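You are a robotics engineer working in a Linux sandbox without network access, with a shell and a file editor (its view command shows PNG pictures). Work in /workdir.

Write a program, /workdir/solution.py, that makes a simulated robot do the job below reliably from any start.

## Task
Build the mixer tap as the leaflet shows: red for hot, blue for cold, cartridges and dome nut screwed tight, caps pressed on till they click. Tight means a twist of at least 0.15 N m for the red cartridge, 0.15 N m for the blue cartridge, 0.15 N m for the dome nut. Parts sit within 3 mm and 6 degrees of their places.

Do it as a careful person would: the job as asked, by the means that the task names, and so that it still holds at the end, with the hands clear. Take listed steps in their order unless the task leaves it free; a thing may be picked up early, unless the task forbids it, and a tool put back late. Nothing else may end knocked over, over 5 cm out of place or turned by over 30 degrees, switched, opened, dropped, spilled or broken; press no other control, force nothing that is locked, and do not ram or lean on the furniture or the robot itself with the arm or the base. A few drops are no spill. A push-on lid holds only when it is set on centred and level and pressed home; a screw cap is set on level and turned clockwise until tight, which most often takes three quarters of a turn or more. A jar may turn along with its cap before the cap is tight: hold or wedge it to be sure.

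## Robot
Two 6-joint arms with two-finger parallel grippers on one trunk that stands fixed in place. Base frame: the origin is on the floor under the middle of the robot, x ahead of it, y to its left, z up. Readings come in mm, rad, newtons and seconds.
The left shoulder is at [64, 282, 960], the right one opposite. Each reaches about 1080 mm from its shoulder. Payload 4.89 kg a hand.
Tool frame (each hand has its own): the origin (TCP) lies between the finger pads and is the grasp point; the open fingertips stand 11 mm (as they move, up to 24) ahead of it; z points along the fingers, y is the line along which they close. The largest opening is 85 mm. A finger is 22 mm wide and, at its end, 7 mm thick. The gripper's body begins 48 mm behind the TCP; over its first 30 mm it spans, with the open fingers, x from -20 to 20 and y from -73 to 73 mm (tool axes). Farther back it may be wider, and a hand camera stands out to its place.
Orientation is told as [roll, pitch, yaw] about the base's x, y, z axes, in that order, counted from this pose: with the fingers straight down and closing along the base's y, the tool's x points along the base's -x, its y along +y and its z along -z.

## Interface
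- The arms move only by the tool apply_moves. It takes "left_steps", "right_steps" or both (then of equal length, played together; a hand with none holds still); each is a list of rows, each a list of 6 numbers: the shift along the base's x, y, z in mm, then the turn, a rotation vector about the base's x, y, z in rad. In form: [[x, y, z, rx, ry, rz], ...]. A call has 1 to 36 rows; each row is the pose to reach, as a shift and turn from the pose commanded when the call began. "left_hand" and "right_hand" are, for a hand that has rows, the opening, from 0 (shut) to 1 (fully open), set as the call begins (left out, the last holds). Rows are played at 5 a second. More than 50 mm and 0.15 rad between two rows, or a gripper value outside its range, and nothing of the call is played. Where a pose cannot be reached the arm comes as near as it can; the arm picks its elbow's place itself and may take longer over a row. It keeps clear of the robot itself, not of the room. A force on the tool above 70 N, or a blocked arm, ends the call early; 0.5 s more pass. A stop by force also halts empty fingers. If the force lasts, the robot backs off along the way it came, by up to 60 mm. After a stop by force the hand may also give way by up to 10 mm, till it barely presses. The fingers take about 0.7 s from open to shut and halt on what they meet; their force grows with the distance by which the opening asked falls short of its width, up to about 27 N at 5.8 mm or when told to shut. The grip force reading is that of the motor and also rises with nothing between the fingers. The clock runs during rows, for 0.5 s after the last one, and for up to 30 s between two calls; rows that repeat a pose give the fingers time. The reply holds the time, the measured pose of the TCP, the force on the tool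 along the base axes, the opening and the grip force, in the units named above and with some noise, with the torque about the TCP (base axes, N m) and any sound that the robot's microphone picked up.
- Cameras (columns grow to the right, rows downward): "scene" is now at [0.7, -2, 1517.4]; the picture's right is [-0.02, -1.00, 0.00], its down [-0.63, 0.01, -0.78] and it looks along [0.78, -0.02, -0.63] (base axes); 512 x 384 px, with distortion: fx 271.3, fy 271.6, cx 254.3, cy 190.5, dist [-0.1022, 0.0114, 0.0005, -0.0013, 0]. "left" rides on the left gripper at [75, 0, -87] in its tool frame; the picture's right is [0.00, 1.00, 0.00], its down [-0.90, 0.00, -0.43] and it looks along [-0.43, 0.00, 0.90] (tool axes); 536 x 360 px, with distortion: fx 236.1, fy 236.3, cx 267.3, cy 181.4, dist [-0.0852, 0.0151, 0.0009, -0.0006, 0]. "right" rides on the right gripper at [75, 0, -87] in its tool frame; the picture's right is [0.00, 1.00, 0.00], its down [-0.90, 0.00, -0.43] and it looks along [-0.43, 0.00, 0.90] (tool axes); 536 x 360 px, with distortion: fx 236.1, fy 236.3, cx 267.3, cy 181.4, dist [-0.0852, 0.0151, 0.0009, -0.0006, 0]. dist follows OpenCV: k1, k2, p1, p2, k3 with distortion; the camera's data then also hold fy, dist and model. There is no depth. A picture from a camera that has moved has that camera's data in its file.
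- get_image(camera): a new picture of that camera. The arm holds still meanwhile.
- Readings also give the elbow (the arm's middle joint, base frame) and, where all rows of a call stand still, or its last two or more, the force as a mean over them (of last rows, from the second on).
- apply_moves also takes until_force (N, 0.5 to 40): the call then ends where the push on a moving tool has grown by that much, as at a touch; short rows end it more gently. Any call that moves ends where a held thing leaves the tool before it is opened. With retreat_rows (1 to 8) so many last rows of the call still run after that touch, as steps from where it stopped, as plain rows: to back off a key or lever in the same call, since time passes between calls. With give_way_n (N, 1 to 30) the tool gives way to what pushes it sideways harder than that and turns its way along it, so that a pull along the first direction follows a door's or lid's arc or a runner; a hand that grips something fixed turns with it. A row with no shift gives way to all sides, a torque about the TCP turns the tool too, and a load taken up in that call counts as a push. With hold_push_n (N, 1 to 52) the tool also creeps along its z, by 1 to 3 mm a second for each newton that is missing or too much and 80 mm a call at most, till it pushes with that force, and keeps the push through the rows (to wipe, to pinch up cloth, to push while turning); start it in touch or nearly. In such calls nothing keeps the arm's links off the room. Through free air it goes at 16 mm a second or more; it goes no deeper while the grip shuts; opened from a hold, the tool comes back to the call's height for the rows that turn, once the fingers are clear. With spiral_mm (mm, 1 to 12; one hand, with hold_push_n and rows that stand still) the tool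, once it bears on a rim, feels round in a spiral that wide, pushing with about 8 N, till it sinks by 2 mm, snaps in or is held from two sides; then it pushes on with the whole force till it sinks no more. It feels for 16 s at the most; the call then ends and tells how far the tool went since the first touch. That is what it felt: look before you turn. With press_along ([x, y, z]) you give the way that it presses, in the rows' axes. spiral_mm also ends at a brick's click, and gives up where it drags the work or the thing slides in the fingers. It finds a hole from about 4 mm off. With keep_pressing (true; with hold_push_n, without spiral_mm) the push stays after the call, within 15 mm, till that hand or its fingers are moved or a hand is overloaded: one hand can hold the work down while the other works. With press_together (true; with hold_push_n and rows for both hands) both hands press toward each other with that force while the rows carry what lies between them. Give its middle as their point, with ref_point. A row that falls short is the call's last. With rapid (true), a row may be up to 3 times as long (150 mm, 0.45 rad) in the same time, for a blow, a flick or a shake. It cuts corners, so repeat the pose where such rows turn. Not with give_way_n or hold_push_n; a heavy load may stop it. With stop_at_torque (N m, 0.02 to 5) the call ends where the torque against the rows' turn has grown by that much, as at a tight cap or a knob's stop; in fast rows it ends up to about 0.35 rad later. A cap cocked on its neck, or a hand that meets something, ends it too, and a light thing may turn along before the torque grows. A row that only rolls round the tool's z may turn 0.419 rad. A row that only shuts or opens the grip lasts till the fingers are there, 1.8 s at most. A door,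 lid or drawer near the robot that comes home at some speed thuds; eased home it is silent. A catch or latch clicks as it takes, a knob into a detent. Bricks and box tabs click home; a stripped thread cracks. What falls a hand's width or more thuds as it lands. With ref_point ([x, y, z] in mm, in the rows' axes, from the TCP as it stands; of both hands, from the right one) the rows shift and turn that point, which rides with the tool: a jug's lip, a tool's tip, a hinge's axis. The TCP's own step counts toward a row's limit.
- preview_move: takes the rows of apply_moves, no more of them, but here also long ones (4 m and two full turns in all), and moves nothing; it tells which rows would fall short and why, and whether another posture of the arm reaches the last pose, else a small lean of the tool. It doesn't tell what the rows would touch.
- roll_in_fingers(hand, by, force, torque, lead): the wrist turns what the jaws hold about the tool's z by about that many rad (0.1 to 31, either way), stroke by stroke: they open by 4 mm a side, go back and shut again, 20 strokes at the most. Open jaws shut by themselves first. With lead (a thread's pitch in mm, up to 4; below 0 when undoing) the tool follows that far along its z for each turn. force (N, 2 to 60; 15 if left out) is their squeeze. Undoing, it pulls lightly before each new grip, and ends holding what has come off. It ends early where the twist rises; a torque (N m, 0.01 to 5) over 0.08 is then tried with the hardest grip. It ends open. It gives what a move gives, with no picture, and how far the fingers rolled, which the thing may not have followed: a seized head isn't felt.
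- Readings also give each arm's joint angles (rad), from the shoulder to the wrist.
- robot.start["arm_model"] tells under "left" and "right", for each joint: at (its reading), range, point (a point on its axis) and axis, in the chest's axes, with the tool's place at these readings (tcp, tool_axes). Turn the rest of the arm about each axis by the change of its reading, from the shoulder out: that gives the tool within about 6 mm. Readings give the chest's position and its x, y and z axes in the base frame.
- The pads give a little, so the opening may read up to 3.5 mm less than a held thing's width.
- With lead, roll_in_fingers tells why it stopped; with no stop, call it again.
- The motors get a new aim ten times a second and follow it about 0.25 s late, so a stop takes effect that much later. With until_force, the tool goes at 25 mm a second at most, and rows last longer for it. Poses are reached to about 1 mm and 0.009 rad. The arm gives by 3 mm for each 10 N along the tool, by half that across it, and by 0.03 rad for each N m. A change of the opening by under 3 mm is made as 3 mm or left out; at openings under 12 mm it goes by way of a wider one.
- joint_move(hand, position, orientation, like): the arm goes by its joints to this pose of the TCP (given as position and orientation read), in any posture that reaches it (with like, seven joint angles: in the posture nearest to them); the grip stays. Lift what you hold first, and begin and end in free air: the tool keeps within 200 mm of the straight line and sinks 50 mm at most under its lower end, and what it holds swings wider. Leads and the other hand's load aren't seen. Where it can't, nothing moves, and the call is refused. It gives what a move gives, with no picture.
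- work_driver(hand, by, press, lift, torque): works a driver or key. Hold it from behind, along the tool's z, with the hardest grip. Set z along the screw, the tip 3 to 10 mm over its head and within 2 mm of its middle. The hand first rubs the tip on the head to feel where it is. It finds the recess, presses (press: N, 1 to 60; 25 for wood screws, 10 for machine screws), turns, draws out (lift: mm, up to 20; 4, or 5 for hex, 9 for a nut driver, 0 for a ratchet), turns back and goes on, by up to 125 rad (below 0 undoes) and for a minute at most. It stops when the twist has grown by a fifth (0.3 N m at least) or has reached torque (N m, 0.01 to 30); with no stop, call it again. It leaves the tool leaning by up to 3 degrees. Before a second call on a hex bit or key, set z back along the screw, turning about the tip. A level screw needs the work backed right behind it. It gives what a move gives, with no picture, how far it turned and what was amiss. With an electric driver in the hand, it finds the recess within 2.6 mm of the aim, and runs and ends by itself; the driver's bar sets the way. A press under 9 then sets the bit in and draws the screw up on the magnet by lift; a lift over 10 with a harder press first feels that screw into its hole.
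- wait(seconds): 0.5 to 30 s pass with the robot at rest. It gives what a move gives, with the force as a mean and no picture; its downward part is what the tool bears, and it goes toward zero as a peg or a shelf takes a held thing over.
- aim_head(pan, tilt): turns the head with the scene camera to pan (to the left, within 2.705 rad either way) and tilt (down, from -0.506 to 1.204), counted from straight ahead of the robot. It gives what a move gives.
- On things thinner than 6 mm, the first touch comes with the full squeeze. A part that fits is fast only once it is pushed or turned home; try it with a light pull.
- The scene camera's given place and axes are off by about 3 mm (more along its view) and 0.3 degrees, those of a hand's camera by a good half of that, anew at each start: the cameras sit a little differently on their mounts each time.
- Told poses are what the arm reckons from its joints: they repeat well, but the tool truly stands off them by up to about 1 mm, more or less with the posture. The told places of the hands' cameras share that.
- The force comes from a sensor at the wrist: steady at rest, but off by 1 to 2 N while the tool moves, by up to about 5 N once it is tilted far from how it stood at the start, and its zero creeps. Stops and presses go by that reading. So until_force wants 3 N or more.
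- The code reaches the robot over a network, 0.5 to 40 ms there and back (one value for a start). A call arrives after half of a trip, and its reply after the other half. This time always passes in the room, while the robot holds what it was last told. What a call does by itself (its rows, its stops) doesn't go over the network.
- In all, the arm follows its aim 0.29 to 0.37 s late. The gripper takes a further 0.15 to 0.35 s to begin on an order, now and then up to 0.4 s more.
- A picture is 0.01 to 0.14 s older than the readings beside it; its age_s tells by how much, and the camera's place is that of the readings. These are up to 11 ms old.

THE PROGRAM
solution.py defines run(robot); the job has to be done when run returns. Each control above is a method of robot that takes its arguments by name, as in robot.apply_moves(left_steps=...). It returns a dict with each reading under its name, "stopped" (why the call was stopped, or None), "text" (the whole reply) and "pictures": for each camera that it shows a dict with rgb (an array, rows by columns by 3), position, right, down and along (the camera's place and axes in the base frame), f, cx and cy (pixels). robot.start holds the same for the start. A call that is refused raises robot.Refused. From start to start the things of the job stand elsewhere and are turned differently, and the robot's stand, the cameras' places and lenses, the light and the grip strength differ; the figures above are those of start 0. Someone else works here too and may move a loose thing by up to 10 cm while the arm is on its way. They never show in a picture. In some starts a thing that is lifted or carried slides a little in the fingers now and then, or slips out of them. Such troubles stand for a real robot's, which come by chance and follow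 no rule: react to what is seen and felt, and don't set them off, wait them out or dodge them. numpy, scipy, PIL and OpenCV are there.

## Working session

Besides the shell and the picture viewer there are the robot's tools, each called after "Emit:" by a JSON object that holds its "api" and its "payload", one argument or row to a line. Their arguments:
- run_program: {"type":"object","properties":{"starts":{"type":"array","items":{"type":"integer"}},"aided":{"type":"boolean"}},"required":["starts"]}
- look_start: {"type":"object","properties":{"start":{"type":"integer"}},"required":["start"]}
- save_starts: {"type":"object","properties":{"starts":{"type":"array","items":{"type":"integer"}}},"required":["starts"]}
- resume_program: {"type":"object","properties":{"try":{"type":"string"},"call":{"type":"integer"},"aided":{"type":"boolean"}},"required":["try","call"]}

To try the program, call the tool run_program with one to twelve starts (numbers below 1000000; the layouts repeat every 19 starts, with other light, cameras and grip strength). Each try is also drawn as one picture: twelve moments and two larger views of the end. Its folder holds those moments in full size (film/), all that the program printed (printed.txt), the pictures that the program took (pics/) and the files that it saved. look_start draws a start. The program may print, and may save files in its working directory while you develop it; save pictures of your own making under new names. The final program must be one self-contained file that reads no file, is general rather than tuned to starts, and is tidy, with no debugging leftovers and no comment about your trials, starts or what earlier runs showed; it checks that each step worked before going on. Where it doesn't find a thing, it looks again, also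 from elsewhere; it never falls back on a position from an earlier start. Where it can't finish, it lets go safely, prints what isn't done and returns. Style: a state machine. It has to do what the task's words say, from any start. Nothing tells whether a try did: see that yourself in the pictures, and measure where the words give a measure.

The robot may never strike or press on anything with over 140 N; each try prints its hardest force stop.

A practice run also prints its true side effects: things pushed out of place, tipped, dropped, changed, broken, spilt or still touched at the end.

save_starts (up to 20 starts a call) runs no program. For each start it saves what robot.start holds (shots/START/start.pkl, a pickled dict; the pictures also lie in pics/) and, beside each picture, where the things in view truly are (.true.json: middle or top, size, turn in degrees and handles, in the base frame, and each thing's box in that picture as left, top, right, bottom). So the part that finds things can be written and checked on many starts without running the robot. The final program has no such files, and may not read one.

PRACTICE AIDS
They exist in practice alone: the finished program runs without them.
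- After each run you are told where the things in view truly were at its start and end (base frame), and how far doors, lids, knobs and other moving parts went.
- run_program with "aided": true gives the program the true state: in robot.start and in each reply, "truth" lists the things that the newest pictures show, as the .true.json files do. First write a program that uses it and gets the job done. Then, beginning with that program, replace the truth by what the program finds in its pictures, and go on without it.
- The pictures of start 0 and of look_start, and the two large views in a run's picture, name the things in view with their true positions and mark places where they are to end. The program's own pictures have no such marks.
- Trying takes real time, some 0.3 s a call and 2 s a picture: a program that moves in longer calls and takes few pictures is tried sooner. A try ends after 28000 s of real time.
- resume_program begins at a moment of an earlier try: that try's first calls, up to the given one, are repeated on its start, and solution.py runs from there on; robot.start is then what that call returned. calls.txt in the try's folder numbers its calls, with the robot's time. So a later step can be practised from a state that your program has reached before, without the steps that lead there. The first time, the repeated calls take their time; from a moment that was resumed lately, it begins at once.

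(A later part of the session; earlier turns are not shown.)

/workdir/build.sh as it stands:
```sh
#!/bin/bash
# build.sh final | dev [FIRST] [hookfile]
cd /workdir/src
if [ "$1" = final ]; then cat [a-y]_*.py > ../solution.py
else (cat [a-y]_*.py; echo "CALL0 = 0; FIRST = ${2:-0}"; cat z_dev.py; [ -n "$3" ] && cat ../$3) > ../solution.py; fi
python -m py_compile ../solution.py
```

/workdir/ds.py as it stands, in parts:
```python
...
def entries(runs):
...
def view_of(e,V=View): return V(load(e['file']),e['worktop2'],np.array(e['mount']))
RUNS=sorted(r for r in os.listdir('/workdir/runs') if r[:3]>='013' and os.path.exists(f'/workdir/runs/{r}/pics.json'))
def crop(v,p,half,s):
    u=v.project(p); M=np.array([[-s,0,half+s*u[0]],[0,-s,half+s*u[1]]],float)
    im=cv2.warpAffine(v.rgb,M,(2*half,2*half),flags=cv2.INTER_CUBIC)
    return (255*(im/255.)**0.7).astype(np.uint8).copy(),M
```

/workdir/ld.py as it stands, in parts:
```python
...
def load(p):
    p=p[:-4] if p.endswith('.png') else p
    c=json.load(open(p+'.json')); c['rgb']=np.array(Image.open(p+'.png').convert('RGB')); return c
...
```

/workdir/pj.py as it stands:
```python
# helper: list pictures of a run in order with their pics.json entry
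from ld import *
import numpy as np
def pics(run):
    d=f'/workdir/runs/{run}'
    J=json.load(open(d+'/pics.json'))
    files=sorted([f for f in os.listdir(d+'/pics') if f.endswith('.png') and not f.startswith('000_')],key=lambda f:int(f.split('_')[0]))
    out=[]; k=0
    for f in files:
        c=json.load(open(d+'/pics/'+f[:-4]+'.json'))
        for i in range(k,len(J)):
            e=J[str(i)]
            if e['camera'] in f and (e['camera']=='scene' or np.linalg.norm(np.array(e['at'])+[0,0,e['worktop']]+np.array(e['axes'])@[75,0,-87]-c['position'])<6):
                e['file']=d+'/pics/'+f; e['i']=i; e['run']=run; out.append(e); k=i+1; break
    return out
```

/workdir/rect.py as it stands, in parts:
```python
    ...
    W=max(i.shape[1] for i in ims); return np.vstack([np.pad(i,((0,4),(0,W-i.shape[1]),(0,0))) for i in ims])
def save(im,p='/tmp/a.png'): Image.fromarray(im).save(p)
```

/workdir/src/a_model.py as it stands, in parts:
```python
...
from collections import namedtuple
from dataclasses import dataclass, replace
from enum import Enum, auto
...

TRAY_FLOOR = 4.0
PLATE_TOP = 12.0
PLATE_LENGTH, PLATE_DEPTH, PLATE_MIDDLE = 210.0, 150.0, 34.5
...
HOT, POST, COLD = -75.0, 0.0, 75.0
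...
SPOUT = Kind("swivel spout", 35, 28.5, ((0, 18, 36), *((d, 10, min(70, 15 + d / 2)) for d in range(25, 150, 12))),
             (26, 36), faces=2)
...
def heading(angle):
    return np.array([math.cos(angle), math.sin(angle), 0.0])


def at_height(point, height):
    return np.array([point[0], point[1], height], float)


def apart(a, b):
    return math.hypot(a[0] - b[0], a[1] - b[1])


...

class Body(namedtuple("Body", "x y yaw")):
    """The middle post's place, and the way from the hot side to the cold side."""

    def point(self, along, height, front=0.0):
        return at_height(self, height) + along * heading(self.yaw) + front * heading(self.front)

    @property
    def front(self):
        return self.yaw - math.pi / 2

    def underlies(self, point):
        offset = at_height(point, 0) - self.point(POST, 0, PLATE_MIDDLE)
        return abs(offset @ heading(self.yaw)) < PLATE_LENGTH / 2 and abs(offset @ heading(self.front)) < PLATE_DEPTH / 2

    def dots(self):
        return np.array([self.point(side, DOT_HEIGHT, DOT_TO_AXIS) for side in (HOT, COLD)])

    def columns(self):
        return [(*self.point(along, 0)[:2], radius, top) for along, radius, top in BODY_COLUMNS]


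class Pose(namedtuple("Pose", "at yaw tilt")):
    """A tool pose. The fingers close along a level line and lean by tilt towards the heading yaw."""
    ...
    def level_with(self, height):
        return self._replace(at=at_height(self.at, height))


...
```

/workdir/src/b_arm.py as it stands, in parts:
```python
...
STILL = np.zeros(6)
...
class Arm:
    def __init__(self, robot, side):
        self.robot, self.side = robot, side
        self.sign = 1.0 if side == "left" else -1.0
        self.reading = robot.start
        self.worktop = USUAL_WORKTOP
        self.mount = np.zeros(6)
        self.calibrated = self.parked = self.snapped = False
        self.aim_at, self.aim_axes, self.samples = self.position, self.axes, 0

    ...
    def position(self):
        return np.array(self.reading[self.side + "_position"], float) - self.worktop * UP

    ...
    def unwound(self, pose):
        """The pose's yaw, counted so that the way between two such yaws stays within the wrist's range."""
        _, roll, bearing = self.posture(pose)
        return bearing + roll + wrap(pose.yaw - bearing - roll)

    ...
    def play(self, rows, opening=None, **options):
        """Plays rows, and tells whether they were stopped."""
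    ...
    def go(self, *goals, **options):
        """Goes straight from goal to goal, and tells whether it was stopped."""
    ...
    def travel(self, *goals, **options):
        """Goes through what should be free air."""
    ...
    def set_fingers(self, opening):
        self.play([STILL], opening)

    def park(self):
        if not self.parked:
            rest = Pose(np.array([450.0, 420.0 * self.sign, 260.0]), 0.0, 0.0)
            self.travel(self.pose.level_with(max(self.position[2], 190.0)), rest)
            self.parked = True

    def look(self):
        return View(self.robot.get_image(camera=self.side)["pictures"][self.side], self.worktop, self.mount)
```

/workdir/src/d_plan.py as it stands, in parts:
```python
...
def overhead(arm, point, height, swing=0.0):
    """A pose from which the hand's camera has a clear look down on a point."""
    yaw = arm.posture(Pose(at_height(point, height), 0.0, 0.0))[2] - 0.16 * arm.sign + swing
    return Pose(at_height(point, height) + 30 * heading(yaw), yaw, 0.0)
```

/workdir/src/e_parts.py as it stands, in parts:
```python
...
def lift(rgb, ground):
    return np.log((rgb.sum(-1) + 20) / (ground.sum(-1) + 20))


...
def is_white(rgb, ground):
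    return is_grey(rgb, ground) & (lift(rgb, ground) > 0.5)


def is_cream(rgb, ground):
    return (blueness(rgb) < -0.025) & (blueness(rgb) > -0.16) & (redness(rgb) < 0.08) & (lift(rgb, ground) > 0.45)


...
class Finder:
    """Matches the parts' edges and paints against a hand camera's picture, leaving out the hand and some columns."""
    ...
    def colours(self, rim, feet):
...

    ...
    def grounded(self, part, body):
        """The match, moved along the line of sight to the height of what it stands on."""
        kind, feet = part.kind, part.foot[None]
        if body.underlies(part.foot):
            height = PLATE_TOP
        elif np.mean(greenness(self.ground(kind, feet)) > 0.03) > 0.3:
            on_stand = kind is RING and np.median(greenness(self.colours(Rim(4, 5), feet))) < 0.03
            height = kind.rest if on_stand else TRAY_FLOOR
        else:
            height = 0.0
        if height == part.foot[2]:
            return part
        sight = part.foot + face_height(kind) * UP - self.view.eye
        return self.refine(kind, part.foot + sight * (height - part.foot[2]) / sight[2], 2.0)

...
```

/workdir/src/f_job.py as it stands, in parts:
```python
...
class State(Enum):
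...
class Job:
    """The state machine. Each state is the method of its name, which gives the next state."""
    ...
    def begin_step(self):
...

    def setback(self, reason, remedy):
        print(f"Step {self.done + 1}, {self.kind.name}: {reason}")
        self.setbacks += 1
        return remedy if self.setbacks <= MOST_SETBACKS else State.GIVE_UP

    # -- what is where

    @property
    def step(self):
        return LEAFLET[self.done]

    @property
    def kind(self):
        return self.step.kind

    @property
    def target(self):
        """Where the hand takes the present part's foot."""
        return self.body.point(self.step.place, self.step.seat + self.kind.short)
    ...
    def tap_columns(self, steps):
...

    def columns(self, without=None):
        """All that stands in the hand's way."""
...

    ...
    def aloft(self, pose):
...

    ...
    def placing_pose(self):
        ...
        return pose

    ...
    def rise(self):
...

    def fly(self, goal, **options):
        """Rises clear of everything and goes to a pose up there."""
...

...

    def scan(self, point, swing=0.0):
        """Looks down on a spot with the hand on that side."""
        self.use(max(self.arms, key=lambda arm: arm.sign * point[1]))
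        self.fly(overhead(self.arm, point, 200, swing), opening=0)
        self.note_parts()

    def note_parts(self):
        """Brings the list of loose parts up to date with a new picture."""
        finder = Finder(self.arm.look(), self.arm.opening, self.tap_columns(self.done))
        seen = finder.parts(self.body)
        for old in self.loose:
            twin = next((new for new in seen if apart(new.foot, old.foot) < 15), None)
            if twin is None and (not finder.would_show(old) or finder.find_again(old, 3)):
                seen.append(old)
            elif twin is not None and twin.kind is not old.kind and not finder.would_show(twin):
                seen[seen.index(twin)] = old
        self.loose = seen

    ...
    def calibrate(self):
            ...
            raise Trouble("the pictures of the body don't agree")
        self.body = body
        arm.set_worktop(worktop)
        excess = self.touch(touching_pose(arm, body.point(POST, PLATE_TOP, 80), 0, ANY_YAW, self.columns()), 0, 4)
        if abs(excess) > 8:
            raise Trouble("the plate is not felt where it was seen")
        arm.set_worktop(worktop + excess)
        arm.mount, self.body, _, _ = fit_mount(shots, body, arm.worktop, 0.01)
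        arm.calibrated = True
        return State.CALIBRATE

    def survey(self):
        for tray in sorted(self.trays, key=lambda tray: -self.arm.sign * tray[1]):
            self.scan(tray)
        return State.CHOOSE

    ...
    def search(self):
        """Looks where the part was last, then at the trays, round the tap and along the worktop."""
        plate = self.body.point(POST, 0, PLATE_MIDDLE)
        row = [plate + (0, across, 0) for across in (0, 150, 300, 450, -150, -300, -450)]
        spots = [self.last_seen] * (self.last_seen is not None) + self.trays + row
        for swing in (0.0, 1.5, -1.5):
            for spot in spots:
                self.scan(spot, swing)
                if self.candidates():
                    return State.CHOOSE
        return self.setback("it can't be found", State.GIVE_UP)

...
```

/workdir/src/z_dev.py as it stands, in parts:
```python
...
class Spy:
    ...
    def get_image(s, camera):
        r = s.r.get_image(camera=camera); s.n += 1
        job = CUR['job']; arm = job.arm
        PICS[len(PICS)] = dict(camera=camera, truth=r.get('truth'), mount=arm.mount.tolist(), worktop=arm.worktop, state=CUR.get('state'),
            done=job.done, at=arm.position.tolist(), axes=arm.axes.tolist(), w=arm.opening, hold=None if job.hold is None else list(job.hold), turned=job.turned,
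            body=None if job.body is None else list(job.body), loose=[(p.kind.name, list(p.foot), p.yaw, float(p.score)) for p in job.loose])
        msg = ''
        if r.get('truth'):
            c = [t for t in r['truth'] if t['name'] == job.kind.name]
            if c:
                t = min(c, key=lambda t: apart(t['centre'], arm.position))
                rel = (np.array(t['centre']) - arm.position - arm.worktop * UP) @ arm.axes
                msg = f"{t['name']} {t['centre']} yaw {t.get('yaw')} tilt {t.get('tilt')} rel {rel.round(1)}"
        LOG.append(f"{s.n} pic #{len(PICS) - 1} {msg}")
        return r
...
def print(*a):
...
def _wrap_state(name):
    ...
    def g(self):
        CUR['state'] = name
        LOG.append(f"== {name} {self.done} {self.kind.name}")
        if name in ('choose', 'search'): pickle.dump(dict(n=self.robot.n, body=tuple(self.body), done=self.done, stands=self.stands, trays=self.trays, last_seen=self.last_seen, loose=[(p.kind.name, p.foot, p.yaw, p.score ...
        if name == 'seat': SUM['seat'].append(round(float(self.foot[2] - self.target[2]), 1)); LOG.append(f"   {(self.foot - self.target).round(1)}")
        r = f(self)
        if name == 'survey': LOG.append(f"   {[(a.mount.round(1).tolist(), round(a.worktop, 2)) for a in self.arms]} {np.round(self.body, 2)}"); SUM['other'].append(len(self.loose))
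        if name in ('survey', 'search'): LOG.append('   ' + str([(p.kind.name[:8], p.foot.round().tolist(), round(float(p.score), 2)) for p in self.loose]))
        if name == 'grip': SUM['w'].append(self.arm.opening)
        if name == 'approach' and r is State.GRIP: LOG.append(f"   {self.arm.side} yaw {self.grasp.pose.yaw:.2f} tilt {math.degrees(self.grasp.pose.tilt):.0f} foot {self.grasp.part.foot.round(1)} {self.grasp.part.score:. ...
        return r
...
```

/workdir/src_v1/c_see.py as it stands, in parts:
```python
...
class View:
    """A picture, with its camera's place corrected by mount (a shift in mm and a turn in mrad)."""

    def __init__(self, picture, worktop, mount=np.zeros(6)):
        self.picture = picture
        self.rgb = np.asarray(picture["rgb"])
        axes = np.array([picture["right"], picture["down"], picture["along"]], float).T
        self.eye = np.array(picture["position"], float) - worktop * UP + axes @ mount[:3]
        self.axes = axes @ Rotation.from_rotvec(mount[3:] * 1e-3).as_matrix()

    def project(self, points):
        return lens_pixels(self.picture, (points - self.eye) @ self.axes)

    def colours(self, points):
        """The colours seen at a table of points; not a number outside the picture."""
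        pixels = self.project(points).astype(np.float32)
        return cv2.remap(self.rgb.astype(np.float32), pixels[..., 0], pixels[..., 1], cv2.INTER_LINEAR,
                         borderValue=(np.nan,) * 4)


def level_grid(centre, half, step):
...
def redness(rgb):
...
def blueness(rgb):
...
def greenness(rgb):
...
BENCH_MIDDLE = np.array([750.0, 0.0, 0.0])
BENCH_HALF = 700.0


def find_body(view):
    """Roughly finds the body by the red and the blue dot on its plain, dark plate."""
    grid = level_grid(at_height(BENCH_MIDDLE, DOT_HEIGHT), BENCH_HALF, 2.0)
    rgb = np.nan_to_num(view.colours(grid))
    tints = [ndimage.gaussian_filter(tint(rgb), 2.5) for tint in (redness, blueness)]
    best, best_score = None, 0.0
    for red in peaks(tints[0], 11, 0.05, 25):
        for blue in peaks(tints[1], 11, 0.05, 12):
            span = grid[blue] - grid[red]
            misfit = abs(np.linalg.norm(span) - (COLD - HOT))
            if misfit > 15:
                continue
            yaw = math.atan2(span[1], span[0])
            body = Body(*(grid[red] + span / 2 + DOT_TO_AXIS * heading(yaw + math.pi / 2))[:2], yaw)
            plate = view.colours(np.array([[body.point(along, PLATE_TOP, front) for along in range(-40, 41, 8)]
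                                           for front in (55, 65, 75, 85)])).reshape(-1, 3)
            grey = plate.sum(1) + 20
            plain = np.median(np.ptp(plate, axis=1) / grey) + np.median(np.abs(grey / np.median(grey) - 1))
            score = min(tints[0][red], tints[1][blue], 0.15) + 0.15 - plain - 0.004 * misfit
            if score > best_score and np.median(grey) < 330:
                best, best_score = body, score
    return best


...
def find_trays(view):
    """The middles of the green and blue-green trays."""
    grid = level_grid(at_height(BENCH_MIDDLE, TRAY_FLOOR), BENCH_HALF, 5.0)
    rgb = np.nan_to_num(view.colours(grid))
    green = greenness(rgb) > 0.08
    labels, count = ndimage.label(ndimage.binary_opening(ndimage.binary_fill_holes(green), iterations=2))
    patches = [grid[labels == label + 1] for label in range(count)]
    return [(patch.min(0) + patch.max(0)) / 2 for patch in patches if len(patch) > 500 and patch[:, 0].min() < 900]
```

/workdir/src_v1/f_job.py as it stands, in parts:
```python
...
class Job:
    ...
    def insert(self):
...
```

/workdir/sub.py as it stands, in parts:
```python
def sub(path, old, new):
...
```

View /workdir/runs/016_start26/film.png

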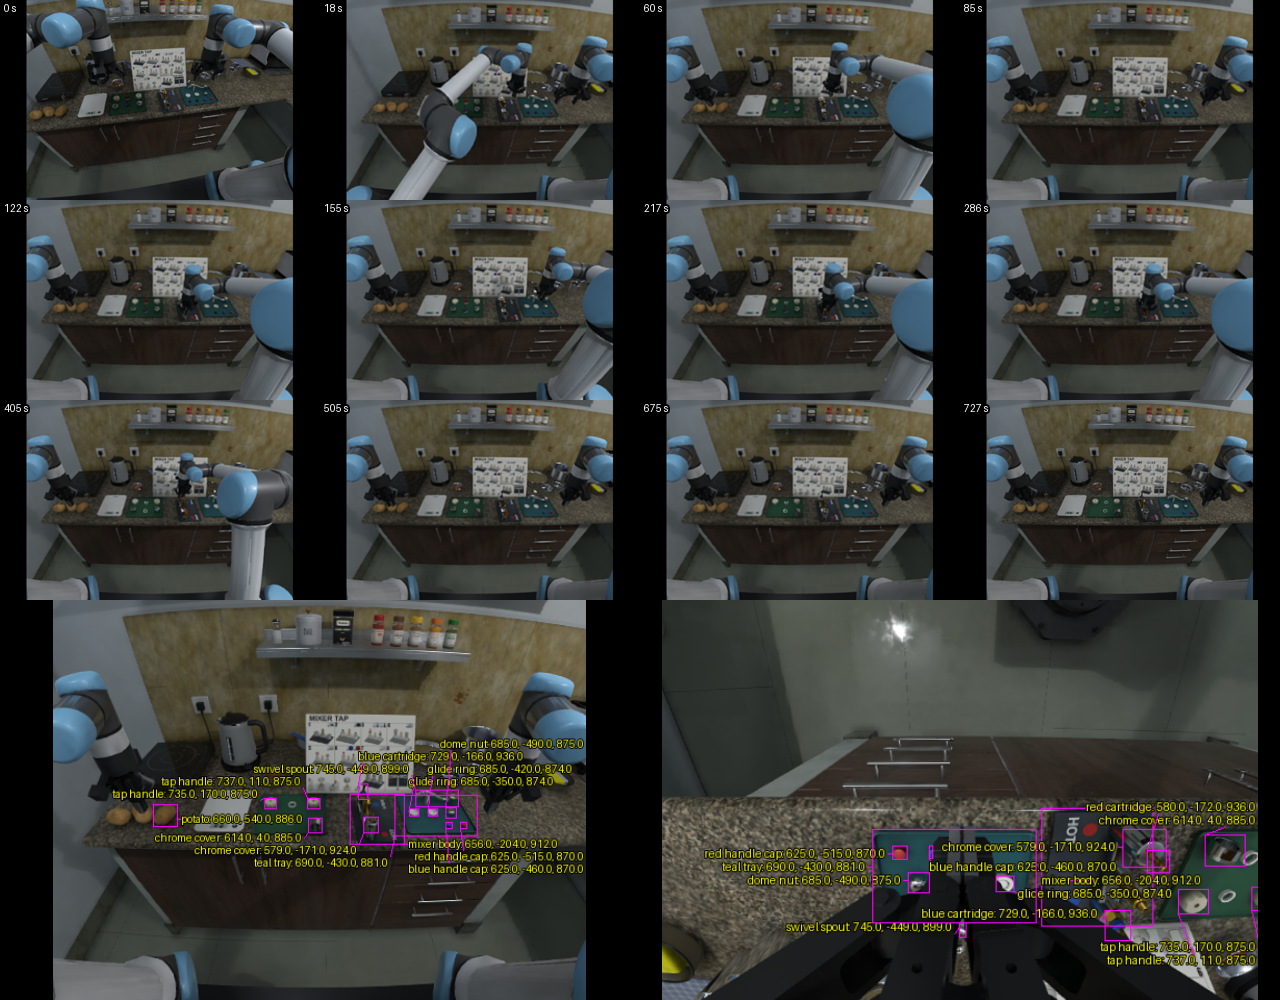

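```bash
cd /workdir; cp -r src src_v2; python - <<'E'
from sub import sub
# white balance
sub('c_see.py','''    """A picture, with its camera's place corrected by mount (a shift in mm and a turn in mrad)."""

    def __init__(self, picture, worktop, mount=np.zeros(6)):
        self.picture = picture
        self.rgb = np.asarray(picture["rgb"])
''','''    """A picture, with its camera's place corrected by mount (a shift in mm and a turn in mrad) and its colours by gains."""

    def __init__(self, picture, worktop, mount=np.zeros(6), gains=np.ones(3)):
        self.picture = picture
        self.rgb = np.float32(picture["rgb"] * gains)
''')
sub('c_see.py','cv2.remap(self.rgb.astype(np.float32), pixels','cv2.remap(self.rgb, pixels')
sub('c_see.py','''def find_body(view):''','''def plate_colours(view, body):
    """The colours on the bare middle of the plate."""
    spots = [[body.point(along, PLATE_TOP, front) for along in range(-40, 41, 8)] for front in (55, 65, 75, 85)]
    return view.colours(np.array(spots)).reshape(-1, 3)


def colour_gains(views, body):
    """The gains that take a camera's colour cast out of its pictures of the plate."""
    plate = np.nanmedian(np.vstack([plate_colours(view, body) for view in views]), axis=0)
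    return PLATE_TINT * plate[1] / plate


def find_body(view):''')
sub('c_see.py','''            plate = view.colours(np.array([[body.point(along, PLATE_TOP, front) for along in range(-40, 41, 8)]
                                           for front in (55, 65, 75, 85)])).reshape(-1, 3)
''','''            plate = plate_colours(view, body)
''')
sub('c_see.py','BENCH_HALF = 700.0\n','BENCH_HALF = 700.0\nPLATE_TINT = np.array([0.93, 1.0, 1.05])\n')
sub('c_see.py','''    """The middles of the green and blue-green trays."""''','''    """Roughly finds the green and the blue-green tray."""''')
sub('c_see.py','''    return [(patch.min(0) + patch.max(0)) / 2 for patch in patches if len(patch) > 500 and patch[:, 0].min() < 900]
''','''    return [Slab(at_height((patch.min(0) + patch.max(0)) / 2, TRAY_FLOOR), math.pi / 2, TRAY_LENGTH, TRAY_DEPTH)
            for patch in patches if len(patch) > 500 and patch[:, 0].min() < 900]


def fit_tray(view, tray):
    """The tray's pose, near a guess, at which its rim best parts green from the worktop."""
    for half, step in ((24, 3), (3, 0.5)):
        shifts, best = level_grid(np.zeros(3), half, step).reshape(-1, 1, 3), (-math.inf, tray)
        for yaw in tray.yaw + np.arange(-half, half + 0.1, step) / 200:
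            turned = tray._replace(yaw=yaw)
            inner, outer = (np.clip(greenness(view.colours(turned.outline(inset) + shifts)), 0, 0.08) for inset in (step + 1, -step - 1))
            scores = np.nansum(inner - outer, axis=1)
            best = max(best, (scores.max(), turned._replace(at=tray.at + shifts[scores.argmax(), 0])), key=lambda pair: pair[0])
        tray = best[1]
    return tray
''')
sub('b_arm.py','self.mount = np.zeros(6)\n','self.mount, self.gains = np.zeros(6), np.ones(3)\n')
sub('b_arm.py','self.worktop, self.mount)','self.worktop, self.mount, self.gains)')
sub('b_arm.py','''        self.play([STILL], opening)
''','''        with suppress(Slipped):
            return self.play([STILL], opening)
        self.play([STILL] * 4, opening)
''')
sub('a_model.py','from dataclasses','from contextlib import suppress\nfrom dataclasses')
sub('a_model.py','''TRAY_FLOOR = 4.0
''','''TRAY_FLOOR, TRAY_RIM = 4.0, 12.0
TRAY_LENGTH, TRAY_DEPTH = 250.0, 205.0
''')
sub('a_model.py','''class Body(namedtuple''','''class Slab(namedtuple("Slab", "at yaw length depth")):
    """A tray or the body's plate; at is the middle of the face that things rest on."""

    def inset(self, point):
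        """How far inside the outline a point lies."""
        offset = at_height(point, 0) - self.at
        return min(self.length / 2 - abs(offset @ heading(self.yaw)),
                   self.depth / 2 - abs(offset @ heading(self.yaw + math.pi / 2)))

    def outline(self, inset):
        along, across = (self.length / 2 - inset) * heading(self.yaw), (self.depth / 2 - inset) * heading(self.yaw + math.pi / 2)
        shares = np.linspace(-1, 1, 60)[:, None]
        return at_height(self.at, TRAY_RIM) + np.vstack([side * one + shares * other for side in (-1, 1)
                                                         for one, other in ((along, across), (across, along))])


class Body(namedtuple''')
sub('a_model.py','''    def underlies(self, point):
        offset = at_height(point, 0) - self.point(POST, 0, PLATE_MIDDLE)
        return abs(offset @ heading(self.yaw)) < PLATE_LENGTH / 2 and abs(offset @ heading(self.front)) < PLATE_DEPTH / 2
''','''    @property
    def plate(self):
        return Slab(self.point(POST, PLATE_TOP, PLATE_MIDDLE), self.yaw, PLATE_LENGTH, PLATE_DEPTH)
''')
sub('e_parts.py','body.underlies(part.foot)','body.plate.inset(part.foot) > 0')
sub('e_parts.py','(lift(rgb, ground) > 0.5)','(lift(rgb, ground) > 0.3)')
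sub('e_parts.py','''(blueness(rgb) < -0.025) & (blueness(rgb) > -0.16) & (redness(rgb) < 0.08) & (lift(rgb, ground) > 0.45)''','''(np.abs(blueness(rgb) + 0.062) < 0.032) & (np.abs(redness(rgb) - 0.015) < 0.025) & (lift(rgb, ground) > 0.15)''')
sub('f_job.py','''        arm.calibrated = True
''','''        arm.gains = colour_gains([View(picture, arm.worktop, arm.mount) for picture, _ in shots], self.body)
        arm.calibrated = True
''')
sub('f_job.py','''        for tray in sorted(self.trays, key=lambda tray: -self.arm.sign * tray[1]):
            self.scan(tray)
''','''        self.trays.sort(key=lambda tray: -self.arm.sign * tray.at[1])
        for index, tray in enumerate(self.trays):
            view = self.look_down(tray.at)
            self.trays[index] = fit_tray(view, tray)
            self.note_parts(view)
''')
sub('f_job.py','''    def scan(self, point, swing=0.0):''','''    def look_down(self, point, swing=0.0):''')
sub('f_job.py','''        self.note_parts()

    def note_parts(self):''','''        return self.arm.look()

    def note_parts(self, view):''')
sub('f_job.py','Finder(self.arm.look(), self.arm.opening, self.tap_columns(self.done))','Finder(view, self.arm.opening, self.tap_columns(self.done))')
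sub('f_job.py','self.scan(spot, swing)','self.note_parts(self.look_down(spot, swing))')
sub('f_job.py','+ self.trays + row','+ [tray.at for tray in self.trays] + row')
sub('f_job.py','''        self.note_parts()
        part =''','''        self.note_parts(arm.look())
        part =''')
sub('z_dev.py','mount=arm.mount.tolist(),','mount=arm.mount.tolist(), gains=arm.gains.tolist(), trays=[[*t.at, t.yaw] for t in job.trays],')
sub('z_dev.py','(a.mount, a.worktop) for','(a.mount, a.worktop, a.gains) for')
sub('z_dev.py','trays=self.trays,','trays=[tuple(t) for t in self.trays],')
sub('z_dev.py','''s.n += 1
        job''','''s.n += 1; s.truth = r.get('truth')
        job''')
E
cat > hook_drop.py <<'E'
def hook(job):
    import random
    rnd = random.Random(int(abs(job.robot.start['left_position'][0] * 1000 + job.robot.start['right_position'][1] * 77)))
    OUT = SUM['drops'] = []
    def things(name): return [t for t in job.robot.truth or [] if t['name'] == name]
    def carry(self):
        arm = self.arm; CUR['state'] = 'drop'
        name = self.kind.name
        others = [p.foot for p in self.loose if p.kind is self.kind] + [np.array(d['t']['centre']) for d in OUT if d['name'] == name and d['t']]
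        u = rnd.random()
        goal = self.aloft(self.placing_pose())
        try:
            if u < 0.3:
                top = self.aloft(arm.pose)
                arm.travel(top.level_with(arm.position[2] + (top.at[2] - arm.position[2]) * rnd.uniform(0.1, 0.9)), stride=20)
                at = self.foot; arm.go(top, stride=20, opening=self.kind.width + 6)
            else:
                self.rise(); s = arm.pose; f = rnd.uniform(0, 0.95)
                y0, y1 = arm.unwound(s), arm.unwound(goal)
                arm.travel(Pose(s.at + f * (goal.at - s.at), y0 + f * (y1 - y0), s.tilt), stride=20)
                at = self.foot; arm.go(goal, stride=20, opening=self.kind.width + 6)
        except Slipped: at = self.foot
        self.hold = None
        self.robot.wait(seconds=2)
        def find():
            c = [t for t in things(name) if all(apart(t['centre'], o) > (90 if self.kind is SPOUT else 4) for o in others)]
            return c[0] if c else None
        self.look_down(at); t = find()
        if t is None:
            for a in self.arms: a.park()
            self.robot.get_image(camera='scene'); t = find()
        OUT.append(dict(name=name, at=at.round().tolist(), u=u, t=t))
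        if t and t['centre'][2] > 850 and t['centre'][0] < 900:
            self.look_down(np.array(t['centre']), rnd.choice((0, 1.5, -1.5)))
            self.fly(self.aloft(overhead(self.arm, np.array(t['centre']), 200, rnd.uniform(-1, 1))), opening=50); self.arm.look()
        if t and t['centre'][2] > 850:
            self.stands += [(*t['centre'][:2], max(t['size']) / 2 if self.kind is not SPOUT else 20, t['foot_top_z'][1] - 860)]
        return nxt(self)
    def nxt(self):
        if self.done == 13:
            for a in self.arms: a.park()
            self.robot.get_image(camera='scene')
            return State.END
        self.done += 1; self.begin_step()
        return State.CHOOSE
    def skip(self):
        self.hold = None; self.rise()
        return nxt(self)
    Job.carry = carry; Job.search = skip; Job.give_up = skip; Job.recover = skip; Job.dropped = skip
    tc = Job.tap_columns
    Job.tap_columns = lambda self, steps: self.body.columns() + [(*self.body.point(p, 0)[:2], 4, 108) for p in (HOT, COLD)]
    def cand(self):
        return [p for p in self.loose if p.kind is self.kind and not self.tried and all(not d['t'] or apart(d['t']['centre'], p.foot) > 15 for d in OUT)]
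    Job.candidates = cand
E
./build.sh dev 0 hook_drop.py
```

```text
(no output)
```

Emit:
{"api": "run_program", "payload": {
  "starts": [0,2,3,7,8,13],
  "aided": true
}}

```text
start 0: the program ran to its end; ended at 508 s after 262 calls; force stops 0; side effects: none; picture: runs/017_start0/film.png
truly, at the start (base frame, mm): mixer body middle [787.0, -81.0, 912.0], turned -3.0 degrees; rubber seal middle [724.0, -235.0, 868.0], turned 180.0 degrees; chrome cover middle [745.0, 270.0, 878.0], turned 180.0 degrees; tap handle middle [835.0, 270.0, 875.0], turned 180.0 degrees; glide ring middle [784.0, -240.0, 874.0], turned 180.0 degrees; rubber seal middle [723.0, -290.0, 868.0], turned 180.0 degrees; chrome cover middle [745.0, 110.0, 878.0], turned 180.0 degrees; tap handle middle [835.0, 110.0, 875.0], turned 180.0 degrees; glide ring middle [783.0, -310.0, 874.0], turned 180.0 degrees; swivel spout middle [843.0, -339.0, 899.0], turned 180.0 degrees; red cartridge middle [835.0, 190.0, 897.0], turned 180.0 degrees; red handle cap middle [723.0, -405.0, 870.0], turned 180.0 degrees; blue cartridge middle [745.0, 190.0, 897.0], turned 180.0 degrees; blue handle cap middle [723.0, -350.0, 870.0], turned 180.0 degrees; dome nut middle [783.0, -380.0, 875.0], turned 180.0 degrees; kitchen scale tare button middle [714.0, 375.0, 879.0], slid to -0.0 (shut 0.0, open 2.0)
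truly, at the end (base frame, mm): mixer body middle [787.0, -81.0, 912.0], turned -3.0 degrees; rubber seal middle [720.0, -163.0, 864.0], turned -174.0 degrees; chrome cover middle [747.0, 271.0, 878.0], turned -180.0 degrees; tap handle middle [795.0, 237.0, 875.0], turned 175.0 degrees; chrome cover middle [872.0, 84.0, 886.0], turned 72.0 degrees; tap handle middle [837.0, 108.0, 875.0], turned 178.0 degrees; swivel spout middle [793.0, -221.0, 881.0], turned 154.0 degrees; red cartridge middle [825.0, 131.0, 896.0], turned -172.0 degrees; red handle cap middle [708.0, -57.0, 916.0], turned -147.0 degrees; blue cartridge middle [745.0, 190.0, 897.0], turned 180.0 degrees; dome nut middle [788.0, -121.0, 888.0], turned -142.0 degrees; kitchen scale middle [800.0, 430.0, 869.0], turned -90.0 degrees; teal tray middle [788.0, -320.0, 881.0], turned -90.0 degrees; potato middle [760.0, 640.0, 886.0], turned 180.0 degrees
truly, parts that move: kitchen scale tare button slides from 0 (shut) to 2 (open) mm: -0 at the start, -0 to -0 on the way, -0 at the end; kettle switch turns from 0 (shut) to 14 (open) degrees: 0 at the start, 0 to 0 on the way, 0 at the end
Step 7, tap handle: it is not there on a closer look
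Step 8, tap handle: no hand can take it
Step 13, glide ring: it is not where it was

start 2: the program ran to its end; ended at 559 s after 301 calls; force stops 0; side effects: none; picture: runs/017_start2/film.png
truly, at the start (base frame, mm): mixer body middle [676.0, -74.0, 912.0], turned -175.0 degrees; rubber seal middle [616.0, -236.0, 868.0], turned 179.0 degrees; chrome cover middle [637.0, 281.0, 878.0], turned -180.0 degrees; tap handle middle [727.0, 282.0, 875.0], turned -180.0 degrees; glide ring middle [675.0, -243.0, 874.0], turned 179.0 degrees; rubber seal middle [614.0, -291.0, 868.0], turned 179.0 degrees; chrome cover middle [638.0, 121.0, 878.0], turned -180.0 degrees; tap handle middle [728.0, 122.0, 875.0], turned -180.0 degrees; glide ring middle [674.0, -313.0, 874.0], turned 179.0 degrees; swivel spout middle [733.0, -343.0, 899.0], turned 179.0 degrees; red cartridge middle [727.0, 202.0, 897.0], turned -180.0 degrees; red handle cap middle [611.0, -406.0, 870.0], turned 179.0 degrees; blue cartridge middle [637.0, 201.0, 897.0], turned -180.0 degrees; blue handle cap middle [613.0, -351.0, 870.0], turned 179.0 degrees; dome nut middle [672.0, -383.0, 875.0], turned 179.0 degrees; green tray middle [682.0, 201.0, 866.0], turned -90.0 degrees
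truly, at the end (base frame, mm): mixer body middle [676.0, -74.0, 912.0], turned -175.0 degrees; rubber seal middle [720.0, -133.0, 881.0], turned 45.0 degrees; chrome cover middle [637.0, 281.0, 878.0], turned 168.0 degrees; tap handle middle [727.0, 281.0, 875.0], turned 179.0 degrees; glide ring middle [675.0, -244.0, 874.0], turned 179.0 degrees; rubber seal middle [604.0, -115.0, 903.0], turned -168.0 degrees; chrome cover middle [667.0, 37.0, 874.0], turned 169.0 degrees; tap handle middle [751.0, 46.0, 871.0], turned 151.0 degrees; glide ring middle [651.0, -219.0, 866.0], turned 178.0 degrees; swivel spout middle [706.0, -150.0, 897.0], turned -112.0 degrees; red cartridge middle [727.0, 201.0, 897.0], turned -179.0 degrees; blue cartridge middle [638.0, 201.0, 897.0], turned -176.0 degrees; blue handle cap middle [613.0, -352.0, 870.0], turned 173.0 degrees; dome nut middle [587.0, -266.0, 881.0], turned 89.0 degrees; kitchen scale middle [700.0, 430.0, 869.0], turned -90.0 degrees; teal tray middle [678.0, -323.0, 881.0], turned -91.0 degrees
truly, parts that move: kitchen scale tare button slides from 0 (shut) to 2 (open) mm: -0 at the start, -0 to -0 on the way, -0 at the end
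Step 13, glide ring: the fingers met something on the way down

start 3: the program ran to its end; ended at 608 s after 313 calls; force stops 0; side effects: mixer cover cold was dropped, not set down; mixer valve cold was dropped, not set down; mixer valve hot was dropped, not set down; mixer nut was dropped, not set down; mixer cover hot was dropped, not set down; picture: runs/017_start3/film.png
truly, at the start (base frame, mm): mixer body middle [756.0, 78.0, 912.0], turned -88.0 degrees; rubber seal middle [673.0, -98.0, 868.0], turned 178.0 degrees; chrome cover middle [688.0, 411.0, 878.0], turned -179.0 degrees; tap handle middle [778.0, 414.0, 875.0], turned -179.0 degrees; glide ring middle [733.0, -105.0, 874.0], turned 178.0 degrees; rubber seal middle [671.0, -153.0, 868.0], turned 178.0 degrees; chrome cover middle [692.0, 252.0, 878.0], turned -179.0 degrees; tap handle middle [782.0, 254.0, 875.0], turned -179.0 degrees; glide ring middle [730.0, -175.0, 874.0], turned 178.0 degrees; swivel spout middle [789.0, -207.0, 899.0], turned 178.0 degrees; red cartridge middle [780.0, 334.0, 897.0], turned -179.0 degrees; red handle cap middle [666.0, -268.0, 870.0], turned 178.0 degrees; blue cartridge middle [690.0, 332.0, 897.0], turned -179.0 degrees; blue handle cap middle [668.0, -213.0, 870.0], turned 178.0 degrees; dome nut middle [727.0, -245.0, 875.0], turned 178.0 degrees; teal tray middle [735.0, -186.0, 881.0], turned -92.0 degrees
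truly, at the end (base frame, mm): mixer body middle [756.0, 78.0, 912.0], turned -88.0 degrees; rubber seal middle [723.0, 9.0, 876.0], turned -177.0 degrees; chrome cover middle [623.0, 40.0, 874.0], turned -148.0 degrees; tap handle middle [807.0, 204.0, 882.0], turned -104.0 degrees; glide ring middle [732.0, -106.0, 874.0], turned -178.0 degrees; rubber seal middle [670.0, -154.0, 868.0], turned 166.0 degrees; chrome cover middle [753.0, 200.0, 883.0], turned 168.0 degrees; tap handle middle [785.0, 20.0, 921.0], turned 166.0 degrees; glide ring middle [743.0, -104.0, 879.0], turned 178.0 degrees; swivel spout middle [790.0, -203.0, 909.0], turned 178.0 degrees; red cartridge middle [780.0, 334.0, 897.0], turned 173.0 degrees; red handle cap middle [712.0, -39.0, 869.0], turned -84.0 degrees; blue cartridge middle [743.0, 317.0, 874.0], turned 135.0 degrees; blue handle cap middle [752.0, -64.0, 878.0], turned -157.0 degrees; dome nut middle [733.0, -219.0, 875.0], turned 178.0 degrees; green tray middle [735.0, 333.0, 866.0], turned -89.0 degrees
truly, parts that move: kitchen scale tare button slides from 0 (shut) to 2 (open) mm: -0 at the start, -0 to -0 on the way, -0 at the end
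solution.py:810: RuntimeWarning: invalid value encountered in log
  tone = np.log(cv2.resize(view.rgb, None, fx=ZOOM, fy=ZOOM, interpolation=cv2.INTER_CUBIC) + np.float32(15))

start 7: the program ran to its end; ended at 581 s after 309 calls; force stops 0; side effects: none; picture: runs/017_start7/film.png
truly, at the start (base frame, mm): mixer body middle [656.0, -205.0, 912.0], turned 2.0 degrees; rubber seal middle [625.0, -345.0, 868.0], turned 180.0 degrees; chrome cover middle [645.0, 170.0, 878.0], turned 180.0 degrees; tap handle middle [735.0, 170.0, 875.0], turned 180.0 degrees; glide ring middle [685.0, -350.0, 874.0], turned 180.0 degrees; rubber seal middle [625.0, -400.0, 868.0], turned 180.0 degrees; chrome cover middle [645.0, 10.0, 878.0], turned 180.0 degrees; tap handle middle [735.0, 10.0, 875.0], turned 180.0 degrees; glide ring middle [685.0, -420.0, 874.0], turned 180.0 degrees; swivel spout middle [745.0, -449.0, 899.0], turned 180.0 degrees; red cartridge middle [735.0, 90.0, 897.0], turned 180.0 degrees; red handle cap middle [625.0, -515.0, 870.0], turned 180.0 degrees; blue cartridge middle [645.0, 90.0, 897.0], turned 180.0 degrees; blue handle cap middle [625.0, -460.0, 870.0], turned 180.0 degrees; dome nut middle [685.0, -490.0, 875.0], turned 180.0 degrees; green tray middle [690.0, 90.0, 866.0], turned -90.0 degrees
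truly, at the end (base frame, mm): mixer body middle [656.0, -205.0, 912.0], turned 2.0 degrees; rubber seal middle [641.0, -318.0, 868.0], turned -151.0 degrees; chrome cover middle [644.0, 171.0, 878.0], turned 180.0 degrees; tap handle middle [728.0, 150.0, 875.0], turned -178.0 degrees; glide ring middle [669.0, -244.0, 874.0], turned -156.0 degrees; rubber seal middle [626.0, -401.0, 868.0], turned -163.0 degrees; chrome cover middle [583.0, -161.0, 924.0], turned 134.0 degrees; tap handle middle [733.0, 9.0, 875.0], turned -179.0 degrees; glide ring middle [685.0, -420.0, 874.0], turned -170.0 degrees; swivel spout middle [639.0, -328.0, 883.0], turned -58.0 degrees; red cartridge middle [734.0, 90.0, 897.0], turned -174.0 degrees; red handle cap middle [607.0, -418.0, 870.0], turned 174.0 degrees; blue cartridge middle [645.0, 89.0, 897.0], turned 176.0 degrees; blue handle cap middle [624.0, -461.0, 870.0], turned 180.0 degrees; dome nut middle [635.0, -291.0, 884.0], turned -108.0 degrees; potato middle [660.0, 540.0, 886.0], turned 180.0 degrees
truly, parts that move: kitchen scale tare button slides from 0 (shut) to 2 (open) mm: -0 at the start, -0 to -0 on the way, -0 at the end

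start 8: the program ran to its end; ended at 560 s after 295 calls; force stops 0; side effects: mixer valve hot on the floor; mixer cover cold was dropped, not set down; mixer valve hot was dropped, not set down; mixer nut was dropped, not set down; mixer cover hot was dropped, not set down; picture: runs/017_start8/film.png
truly, at the start (base frame, mm): mixer body middle [657.0, 3.0, 912.0], turned -2.0 degrees; rubber seal middle [619.0, -169.0, 868.0], turned 179.0 degrees; chrome cover middle [632.0, 351.0, 878.0], turned -179.0 degrees; tap handle middle [722.0, 353.0, 875.0], turned -179.0 degrees; glide ring middle [679.0, -175.0, 874.0], turned 179.0 degrees; rubber seal middle [618.0, -224.0, 868.0], turned 179.0 degrees; chrome cover middle [635.0, 191.0, 878.0], turned -179.0 degrees; tap handle middle [725.0, 193.0, 875.0], turned -179.0 degrees; glide ring middle [678.0, -245.0, 874.0], turned 179.0 degrees; swivel spout middle [738.0, -274.0, 899.0], turned 179.0 degrees; red cartridge middle [723.0, 273.0, 897.0], turned -179.0 degrees; red handle cap middle [617.0, -339.0, 870.0], turned 179.0 degrees; blue cartridge middle [633.0, 271.0, 897.0], turned -179.0 degrees; blue handle cap middle [618.0, -284.0, 870.0], turned 179.0 degrees; dome nut middle [678.0, -315.0, 875.0], turned 179.0 degrees; green tray middle [678.0, 272.0, 866.0], turned -89.0 degrees
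truly, at the end (base frame, mm): mixer body middle [657.0, 3.0, 912.0], turned -2.0 degrees; rubber seal middle [607.0, -199.0, 868.0], turned -178.0 degrees; chrome cover middle [628.0, 307.0, 885.0], turned -104.0 degrees; tap handle middle [725.0, 277.0, 881.0], turned -173.0 degrees; glide ring middle [678.0, -139.0, 872.0], turned -169.0 degrees; rubber seal middle [716.0, 0.0, 876.0], turned -127.0 degrees; chrome cover middle [707.0, 126.0, 874.0], turned -138.0 degrees; tap handle middle [692.0, 163.0, 884.0], turned 177.0 degrees; glide ring middle [663.0, -24.0, 874.0], turned -157.0 degrees; swivel spout middle [738.0, -275.0, 899.0], turned 178.0 degrees; red cartridge middle [608.0, -48.0, 10.0], turned 54.0 degrees; red handle cap middle [608.0, -237.0, 870.0], turned -159.0 degrees; blue cartridge middle [634.0, 271.0, 897.0], turned -172.0 degrees; blue handle cap middle [623.0, -267.0, 870.0], turned 180.0 degrees; dome nut middle [630.0, -196.0, 877.0], turned 41.0 degrees; kitchen scale middle [700.0, 530.0, 869.0], turned -90.0 degrees
truly, parts that move: kitchen scale tare button slides from 0 (shut) to 2 (open) mm: -0 at the start, -0 to -0 on the way, -0 at the end
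Step 1, rubber seal: it is not there on a closer look

start 13: the program ran to its end; ended at 525 s after 275 calls; force stops 0; side effects: none; picture: runs/017_start13/film.png
truly, at the start (base frame, mm): mixer body middle [812.0, -28.0, 912.0], turned -93.0 degrees; rubber seal middle [725.0, -195.0, 868.0], turned 180.0 degrees; chrome cover middle [732.0, 306.0, 878.0], turned 180.0 degrees; tap handle middle [822.0, 306.0, 875.0], turned 180.0 degrees; glide ring middle [785.0, -200.0, 874.0], turned 180.0 degrees; rubber seal middle [725.0, -250.0, 868.0], turned 180.0 degrees; chrome cover middle [732.0, 146.0, 878.0], turned 180.0 degrees; tap handle middle [822.0, 146.0, 875.0], turned 180.0 degrees; glide ring middle [785.0, -270.0, 874.0], turned 180.0 degrees; swivel spout middle [845.0, -299.0, 899.0], turned 180.0 degrees; red cartridge middle [822.0, 226.0, 897.0], turned 180.0 degrees; red handle cap middle [725.0, -365.0, 870.0], turned 180.0 degrees; blue cartridge middle [732.0, 226.0, 897.0], turned 180.0 degrees; blue handle cap middle [725.0, -310.0, 870.0], turned 180.0 degrees; dome nut middle [785.0, -340.0, 875.0], turned 180.0 degrees; kitchen scale tare button middle [714.0, 425.0, 879.0], slid to -0.0 (shut 0.0, open 2.0)
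truly, at the end (base frame, mm): mixer body middle [812.0, -28.0, 912.0], turned -93.0 degrees; rubber seal middle [730.0, 24.0, 869.0], turned 19.0 degrees; chrome cover middle [856.0, 123.0, 885.0], turned -68.0 degrees; tap handle middle [822.0, 306.0, 875.0], turned 179.0 degrees; chrome cover middle [758.0, 64.0, 886.0], turned -147.0 degrees; tap handle middle [820.0, 153.0, 875.0], turned -170.0 degrees; glide ring middle [785.0, -270.0, 874.0], turned -175.0 degrees; swivel spout middle [784.0, -27.0, 898.0], turned -149.0 degrees; red cartridge middle [851.0, 45.0, 940.0], turned -160.0 degrees; blue cartridge middle [769.0, 120.0, 897.0], turned 174.0 degrees; dome nut middle [790.0, -141.0, 879.0], turned 71.0 degrees; kitchen scale tare button middle [714.0, 425.0, 879.0], slid to -0.0 (shut 0.0, open 2.0); kitchen scale middle [800.0, 480.0, 869.0], turned -90.0 degrees; teal tray middle [790.0, -280.0, 881.0], turned -90.0 degrees
truly, parts that move: kitchen scale tare button slides from 0 (shut) to 2 (open) mm: -0 at the start, -0 to -0 on the way, -0 at the end
Step 8, tap handle: no hand can take it
```

```bash
cd /workdir; python - <<'E'
import json,glob,numpy as np
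D=[]
for r in sorted(glob.glob('runs/017_*')):
    for d in json.load(open(r+'/sum.json'))['drops']: d['run']=r[14:]; D.append(d)
for n in sorted({d['name'] for d in D}):
    print(n)
    for d in D:
        if d['name']==n:
            t=d['t']
            print('   ',d['run'],'h',int(d['at'][2]),*( ['lost'] if not t else ['moved',int(np.hypot(*(np.array(t['centre'][:2])-d['at'][:2]))),'tilt',t['tilt'],'z',[int(z-860) for z in t['foot_top_z']]]),end=';')
    print()
E
```

```text
blue cartridge
    0 h 38 moved 1 tilt 0 z [4, 69];    13 h 125 moved 18 tilt 2 z [4, 70];    2 h 37 moved 2 tilt 0 z [4, 69];    3 h 122 moved 46 tilt 101 z [-11, 39];    7 h 81 moved 2 tilt 0 z [4, 69];    8 h 77 moved 1 tilt 0 z [4, 69];
blue handle cap
    0 h 127 moved 21 tilt 0 z [4, 17];    13 h 134 moved 21 tilt 0 z [4, 17];    2 h 66 moved 1 tilt 0 z [4, 17];    3 h 128 moved 25 tilt 0 z [12, 25];    7 h 30 moved 1 tilt 0 z [4, 17];    8 h 128 moved 11 tilt 0 z [4, 17];
chrome cover
    0 h 54 moved 1 tilt 0 z [4, 32];    0 h 126 moved 92 tilt 87 z [-2, 54];    13 h 131 moved 55 tilt 103 z [-4, 55];    13 h 131 moved 25 tilt 0 z [12, 40];    2 h 127 moved 47 tilt 0 z [0, 28];    2 h 86 moved 1 tilt 0 z [4, 32];    3 h 126 moved 16 tilt 33 z [-3, 50];    3 h 126 moved 171 tilt 0 z [0, 28];    7 h 126 moved 15 tilt 0 z [50, 78];    7 h 69 moved 1 tilt 0 z [4, 32];    8 h 127 moved 3 tilt 144 z [-3, 54];    8 h 127 moved 56 tilt 180 z [0, 28];
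dome nut
    0 h 128 moved 6 tilt 1 z [17, 39];    13 h 134 moved 77 tilt 142 z [-1, 40];    2 h 129 moved 163 tilt 25 z [4, 38];    3 h 131 moved 22 tilt 0 z [4, 26];    7 h 129 moved 86 tilt 62 z [1, 48];    8 h 128 moved 41 tilt 161 z [-1, 35];
glide ring
    0 h 134 moved 19 tilt 0 z [12, 17];    13 h 38 moved 1 tilt 0 z [12, 17];    2 h 134 moved 12 tilt 159 z [2, 24];    3 h 52 moved 2 tilt 0 z [12, 17];    3 h 137 moved 24 tilt 0 z [17, 22];    7 h 135 moved 23 tilt 0 z [12, 17];    7 h 95 moved 2 tilt 0 z [12, 17];    8 h 135 moved 6 tilt 0 z [12, 17];    8 h 134 moved 20 tilt 0 z [12, 17];
red cartridge
    0 h 121 moved 25 tilt 33 z [-2, 74];    13 h 121 moved 19 tilt 0 z [47, 113];    2 h 66 moved 2 tilt 0 z [4, 69];    3 h 107 moved 1 tilt 0 z [4, 69];    7 h 37 moved 1 tilt 0 z [4, 69];    8 h 122 moved 193 tilt 101 z [-875, -825];
red handle cap
    0 h 128 moved 23 tilt 0 z [50, 63];    13 h 133 moved 18 tilt 0 z [17, 30];    2 h 128 moved 29 tilt 180 z [4, 17];    3 h 128 moved 61 tilt 90 z [-2, 21];    7 h 129 moved 12 tilt 0 z [4, 17];    8 h 128 moved 14 tilt 0 z [4, 17];
rubber seal
    0 h 130 moved 19 tilt 0 z [0, 8];    0 h 129 moved 5 tilt 0 z [4, 12];    13 h 129 moved 93 tilt 50 z [-2, 20];    13 h 130 moved 25 tilt 154 z [2, 21];    2 h 129 moved 46 tilt 90 z [10, 33];    2 h 130 moved 14 tilt 90 z [32, 55];    3 h 130 moved 17 tilt 0 z [12, 20];    3 h 71 moved 1 tilt 0 z [4, 12];    7 h 100 moved 3 tilt 0 z [4, 12];    7 h 129 moved 15 tilt 9 z [3, 15];    8 h 130 moved 7 tilt 0 z [12, 20];
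swivel spout
    0 h 120 moved 81 tilt 90 z [3, 39];    13 h 125 moved 90 tilt 65 z [-23, 100];    2 h 120 moved 78 tilt 82 z [1, 73];    3 h 76 moved 72 tilt 20 z [-12, 111];    7 h 120 moved 55 tilt 60 z [-23, 69];    8 h 59 moved 65 tilt 0 z [3, 74];
tap handle
    13 h 66 moved 1 tilt 0 z [4, 26];    2 h 130 moved 32 tilt 0 z [0, 22];    2 h 96 moved 2 tilt 0 z [4, 26];    3 h 129 moved 36 tilt 158 z [1, 42];    3 h 130 moved 78 tilt 180 z [50, 72];    7 h 129 moved 7 tilt 0 z [4, 26];    7 h 28 moved 1 tilt 0 z [4, 26];    8 h 129 moved 13 tilt 48 z [-7, 56];    8 h 129 moved 11 tilt 0 z [10, 32];
```

```bash
cd /workdir; sed -i 's/def view_of(e,V=View): return V(load(e\[.file.\]),e\[.worktop2.\],np.array(e\[.mount.\]))/def view_of(e,V=View): return V(load(e["file"]),e["worktop2"],np.array(e["mount"]),np.array(e.get("gains",[1,1,1])))/; s/im=cv2.warpAffine(v.rgb,M,(2\*half,2\*half),flags=cv2.INTER_CUBIC)/im=cv2.warpAffine(v.rgb,M,(2*half,2*half),flags=cv2.INTER_CUBIC).clip(0,255)/' ds.py
cat > dr.py <<'E'
from ds import *
def drops(prefixes):
    out=[]
    for r in RUNS:
        if r[:3] not in prefixes: continue
        D=json.load(open(f'/workdir/runs/{r}/sum.json'))['drops']; E=entries([r])
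        steps=sorted({e['done'] for e in E if e['state']=='drop'})
        for d,s in zip(D,steps):
            d['run']=r; d['E']=[e for e in E if e['state']=='drop' and e['done']==s]; d['all']=E; d['step']=s
            if d['t'] and d['t']['centre'][2]>850: d['c']=np.array(d['t']['centre'])-[0,0,860]; out.append(d)
    return out
E
cat > /tmp/a.py <<'E'
import sys; sys.path.insert(0,'/workdir')
from dr import *
from PIL import Image
ims=[]
for d in sorted(drops(['017']),key=lambda d:d['name']):
    if d['t']['tilt']>8 and 'spout' not in d['name']:
        row=[]
        for e in d['E'][-2:]:
            im,_=crop(view_of(e),d['c'],80,2.0 if e['at'][2]>190 else 1.7); row.append(im)
        im=np.hstack(row); cv2.putText(im,f"{d['run'][9:]} {d['name'][-9:]} {d['t']['tilt']}",(2,12),0,0.45,(255,255,0),1); ims.append(im)
while len(ims)%5: ims.append(ims[0]*0)
Image.fromarray(np.vstack([np.hstack(ims[i:i+5]) for i in range(0,len(ims),5)])).save('/tmp/a.png')
E
python /tmp/a.py
```

```text
(no output)
```

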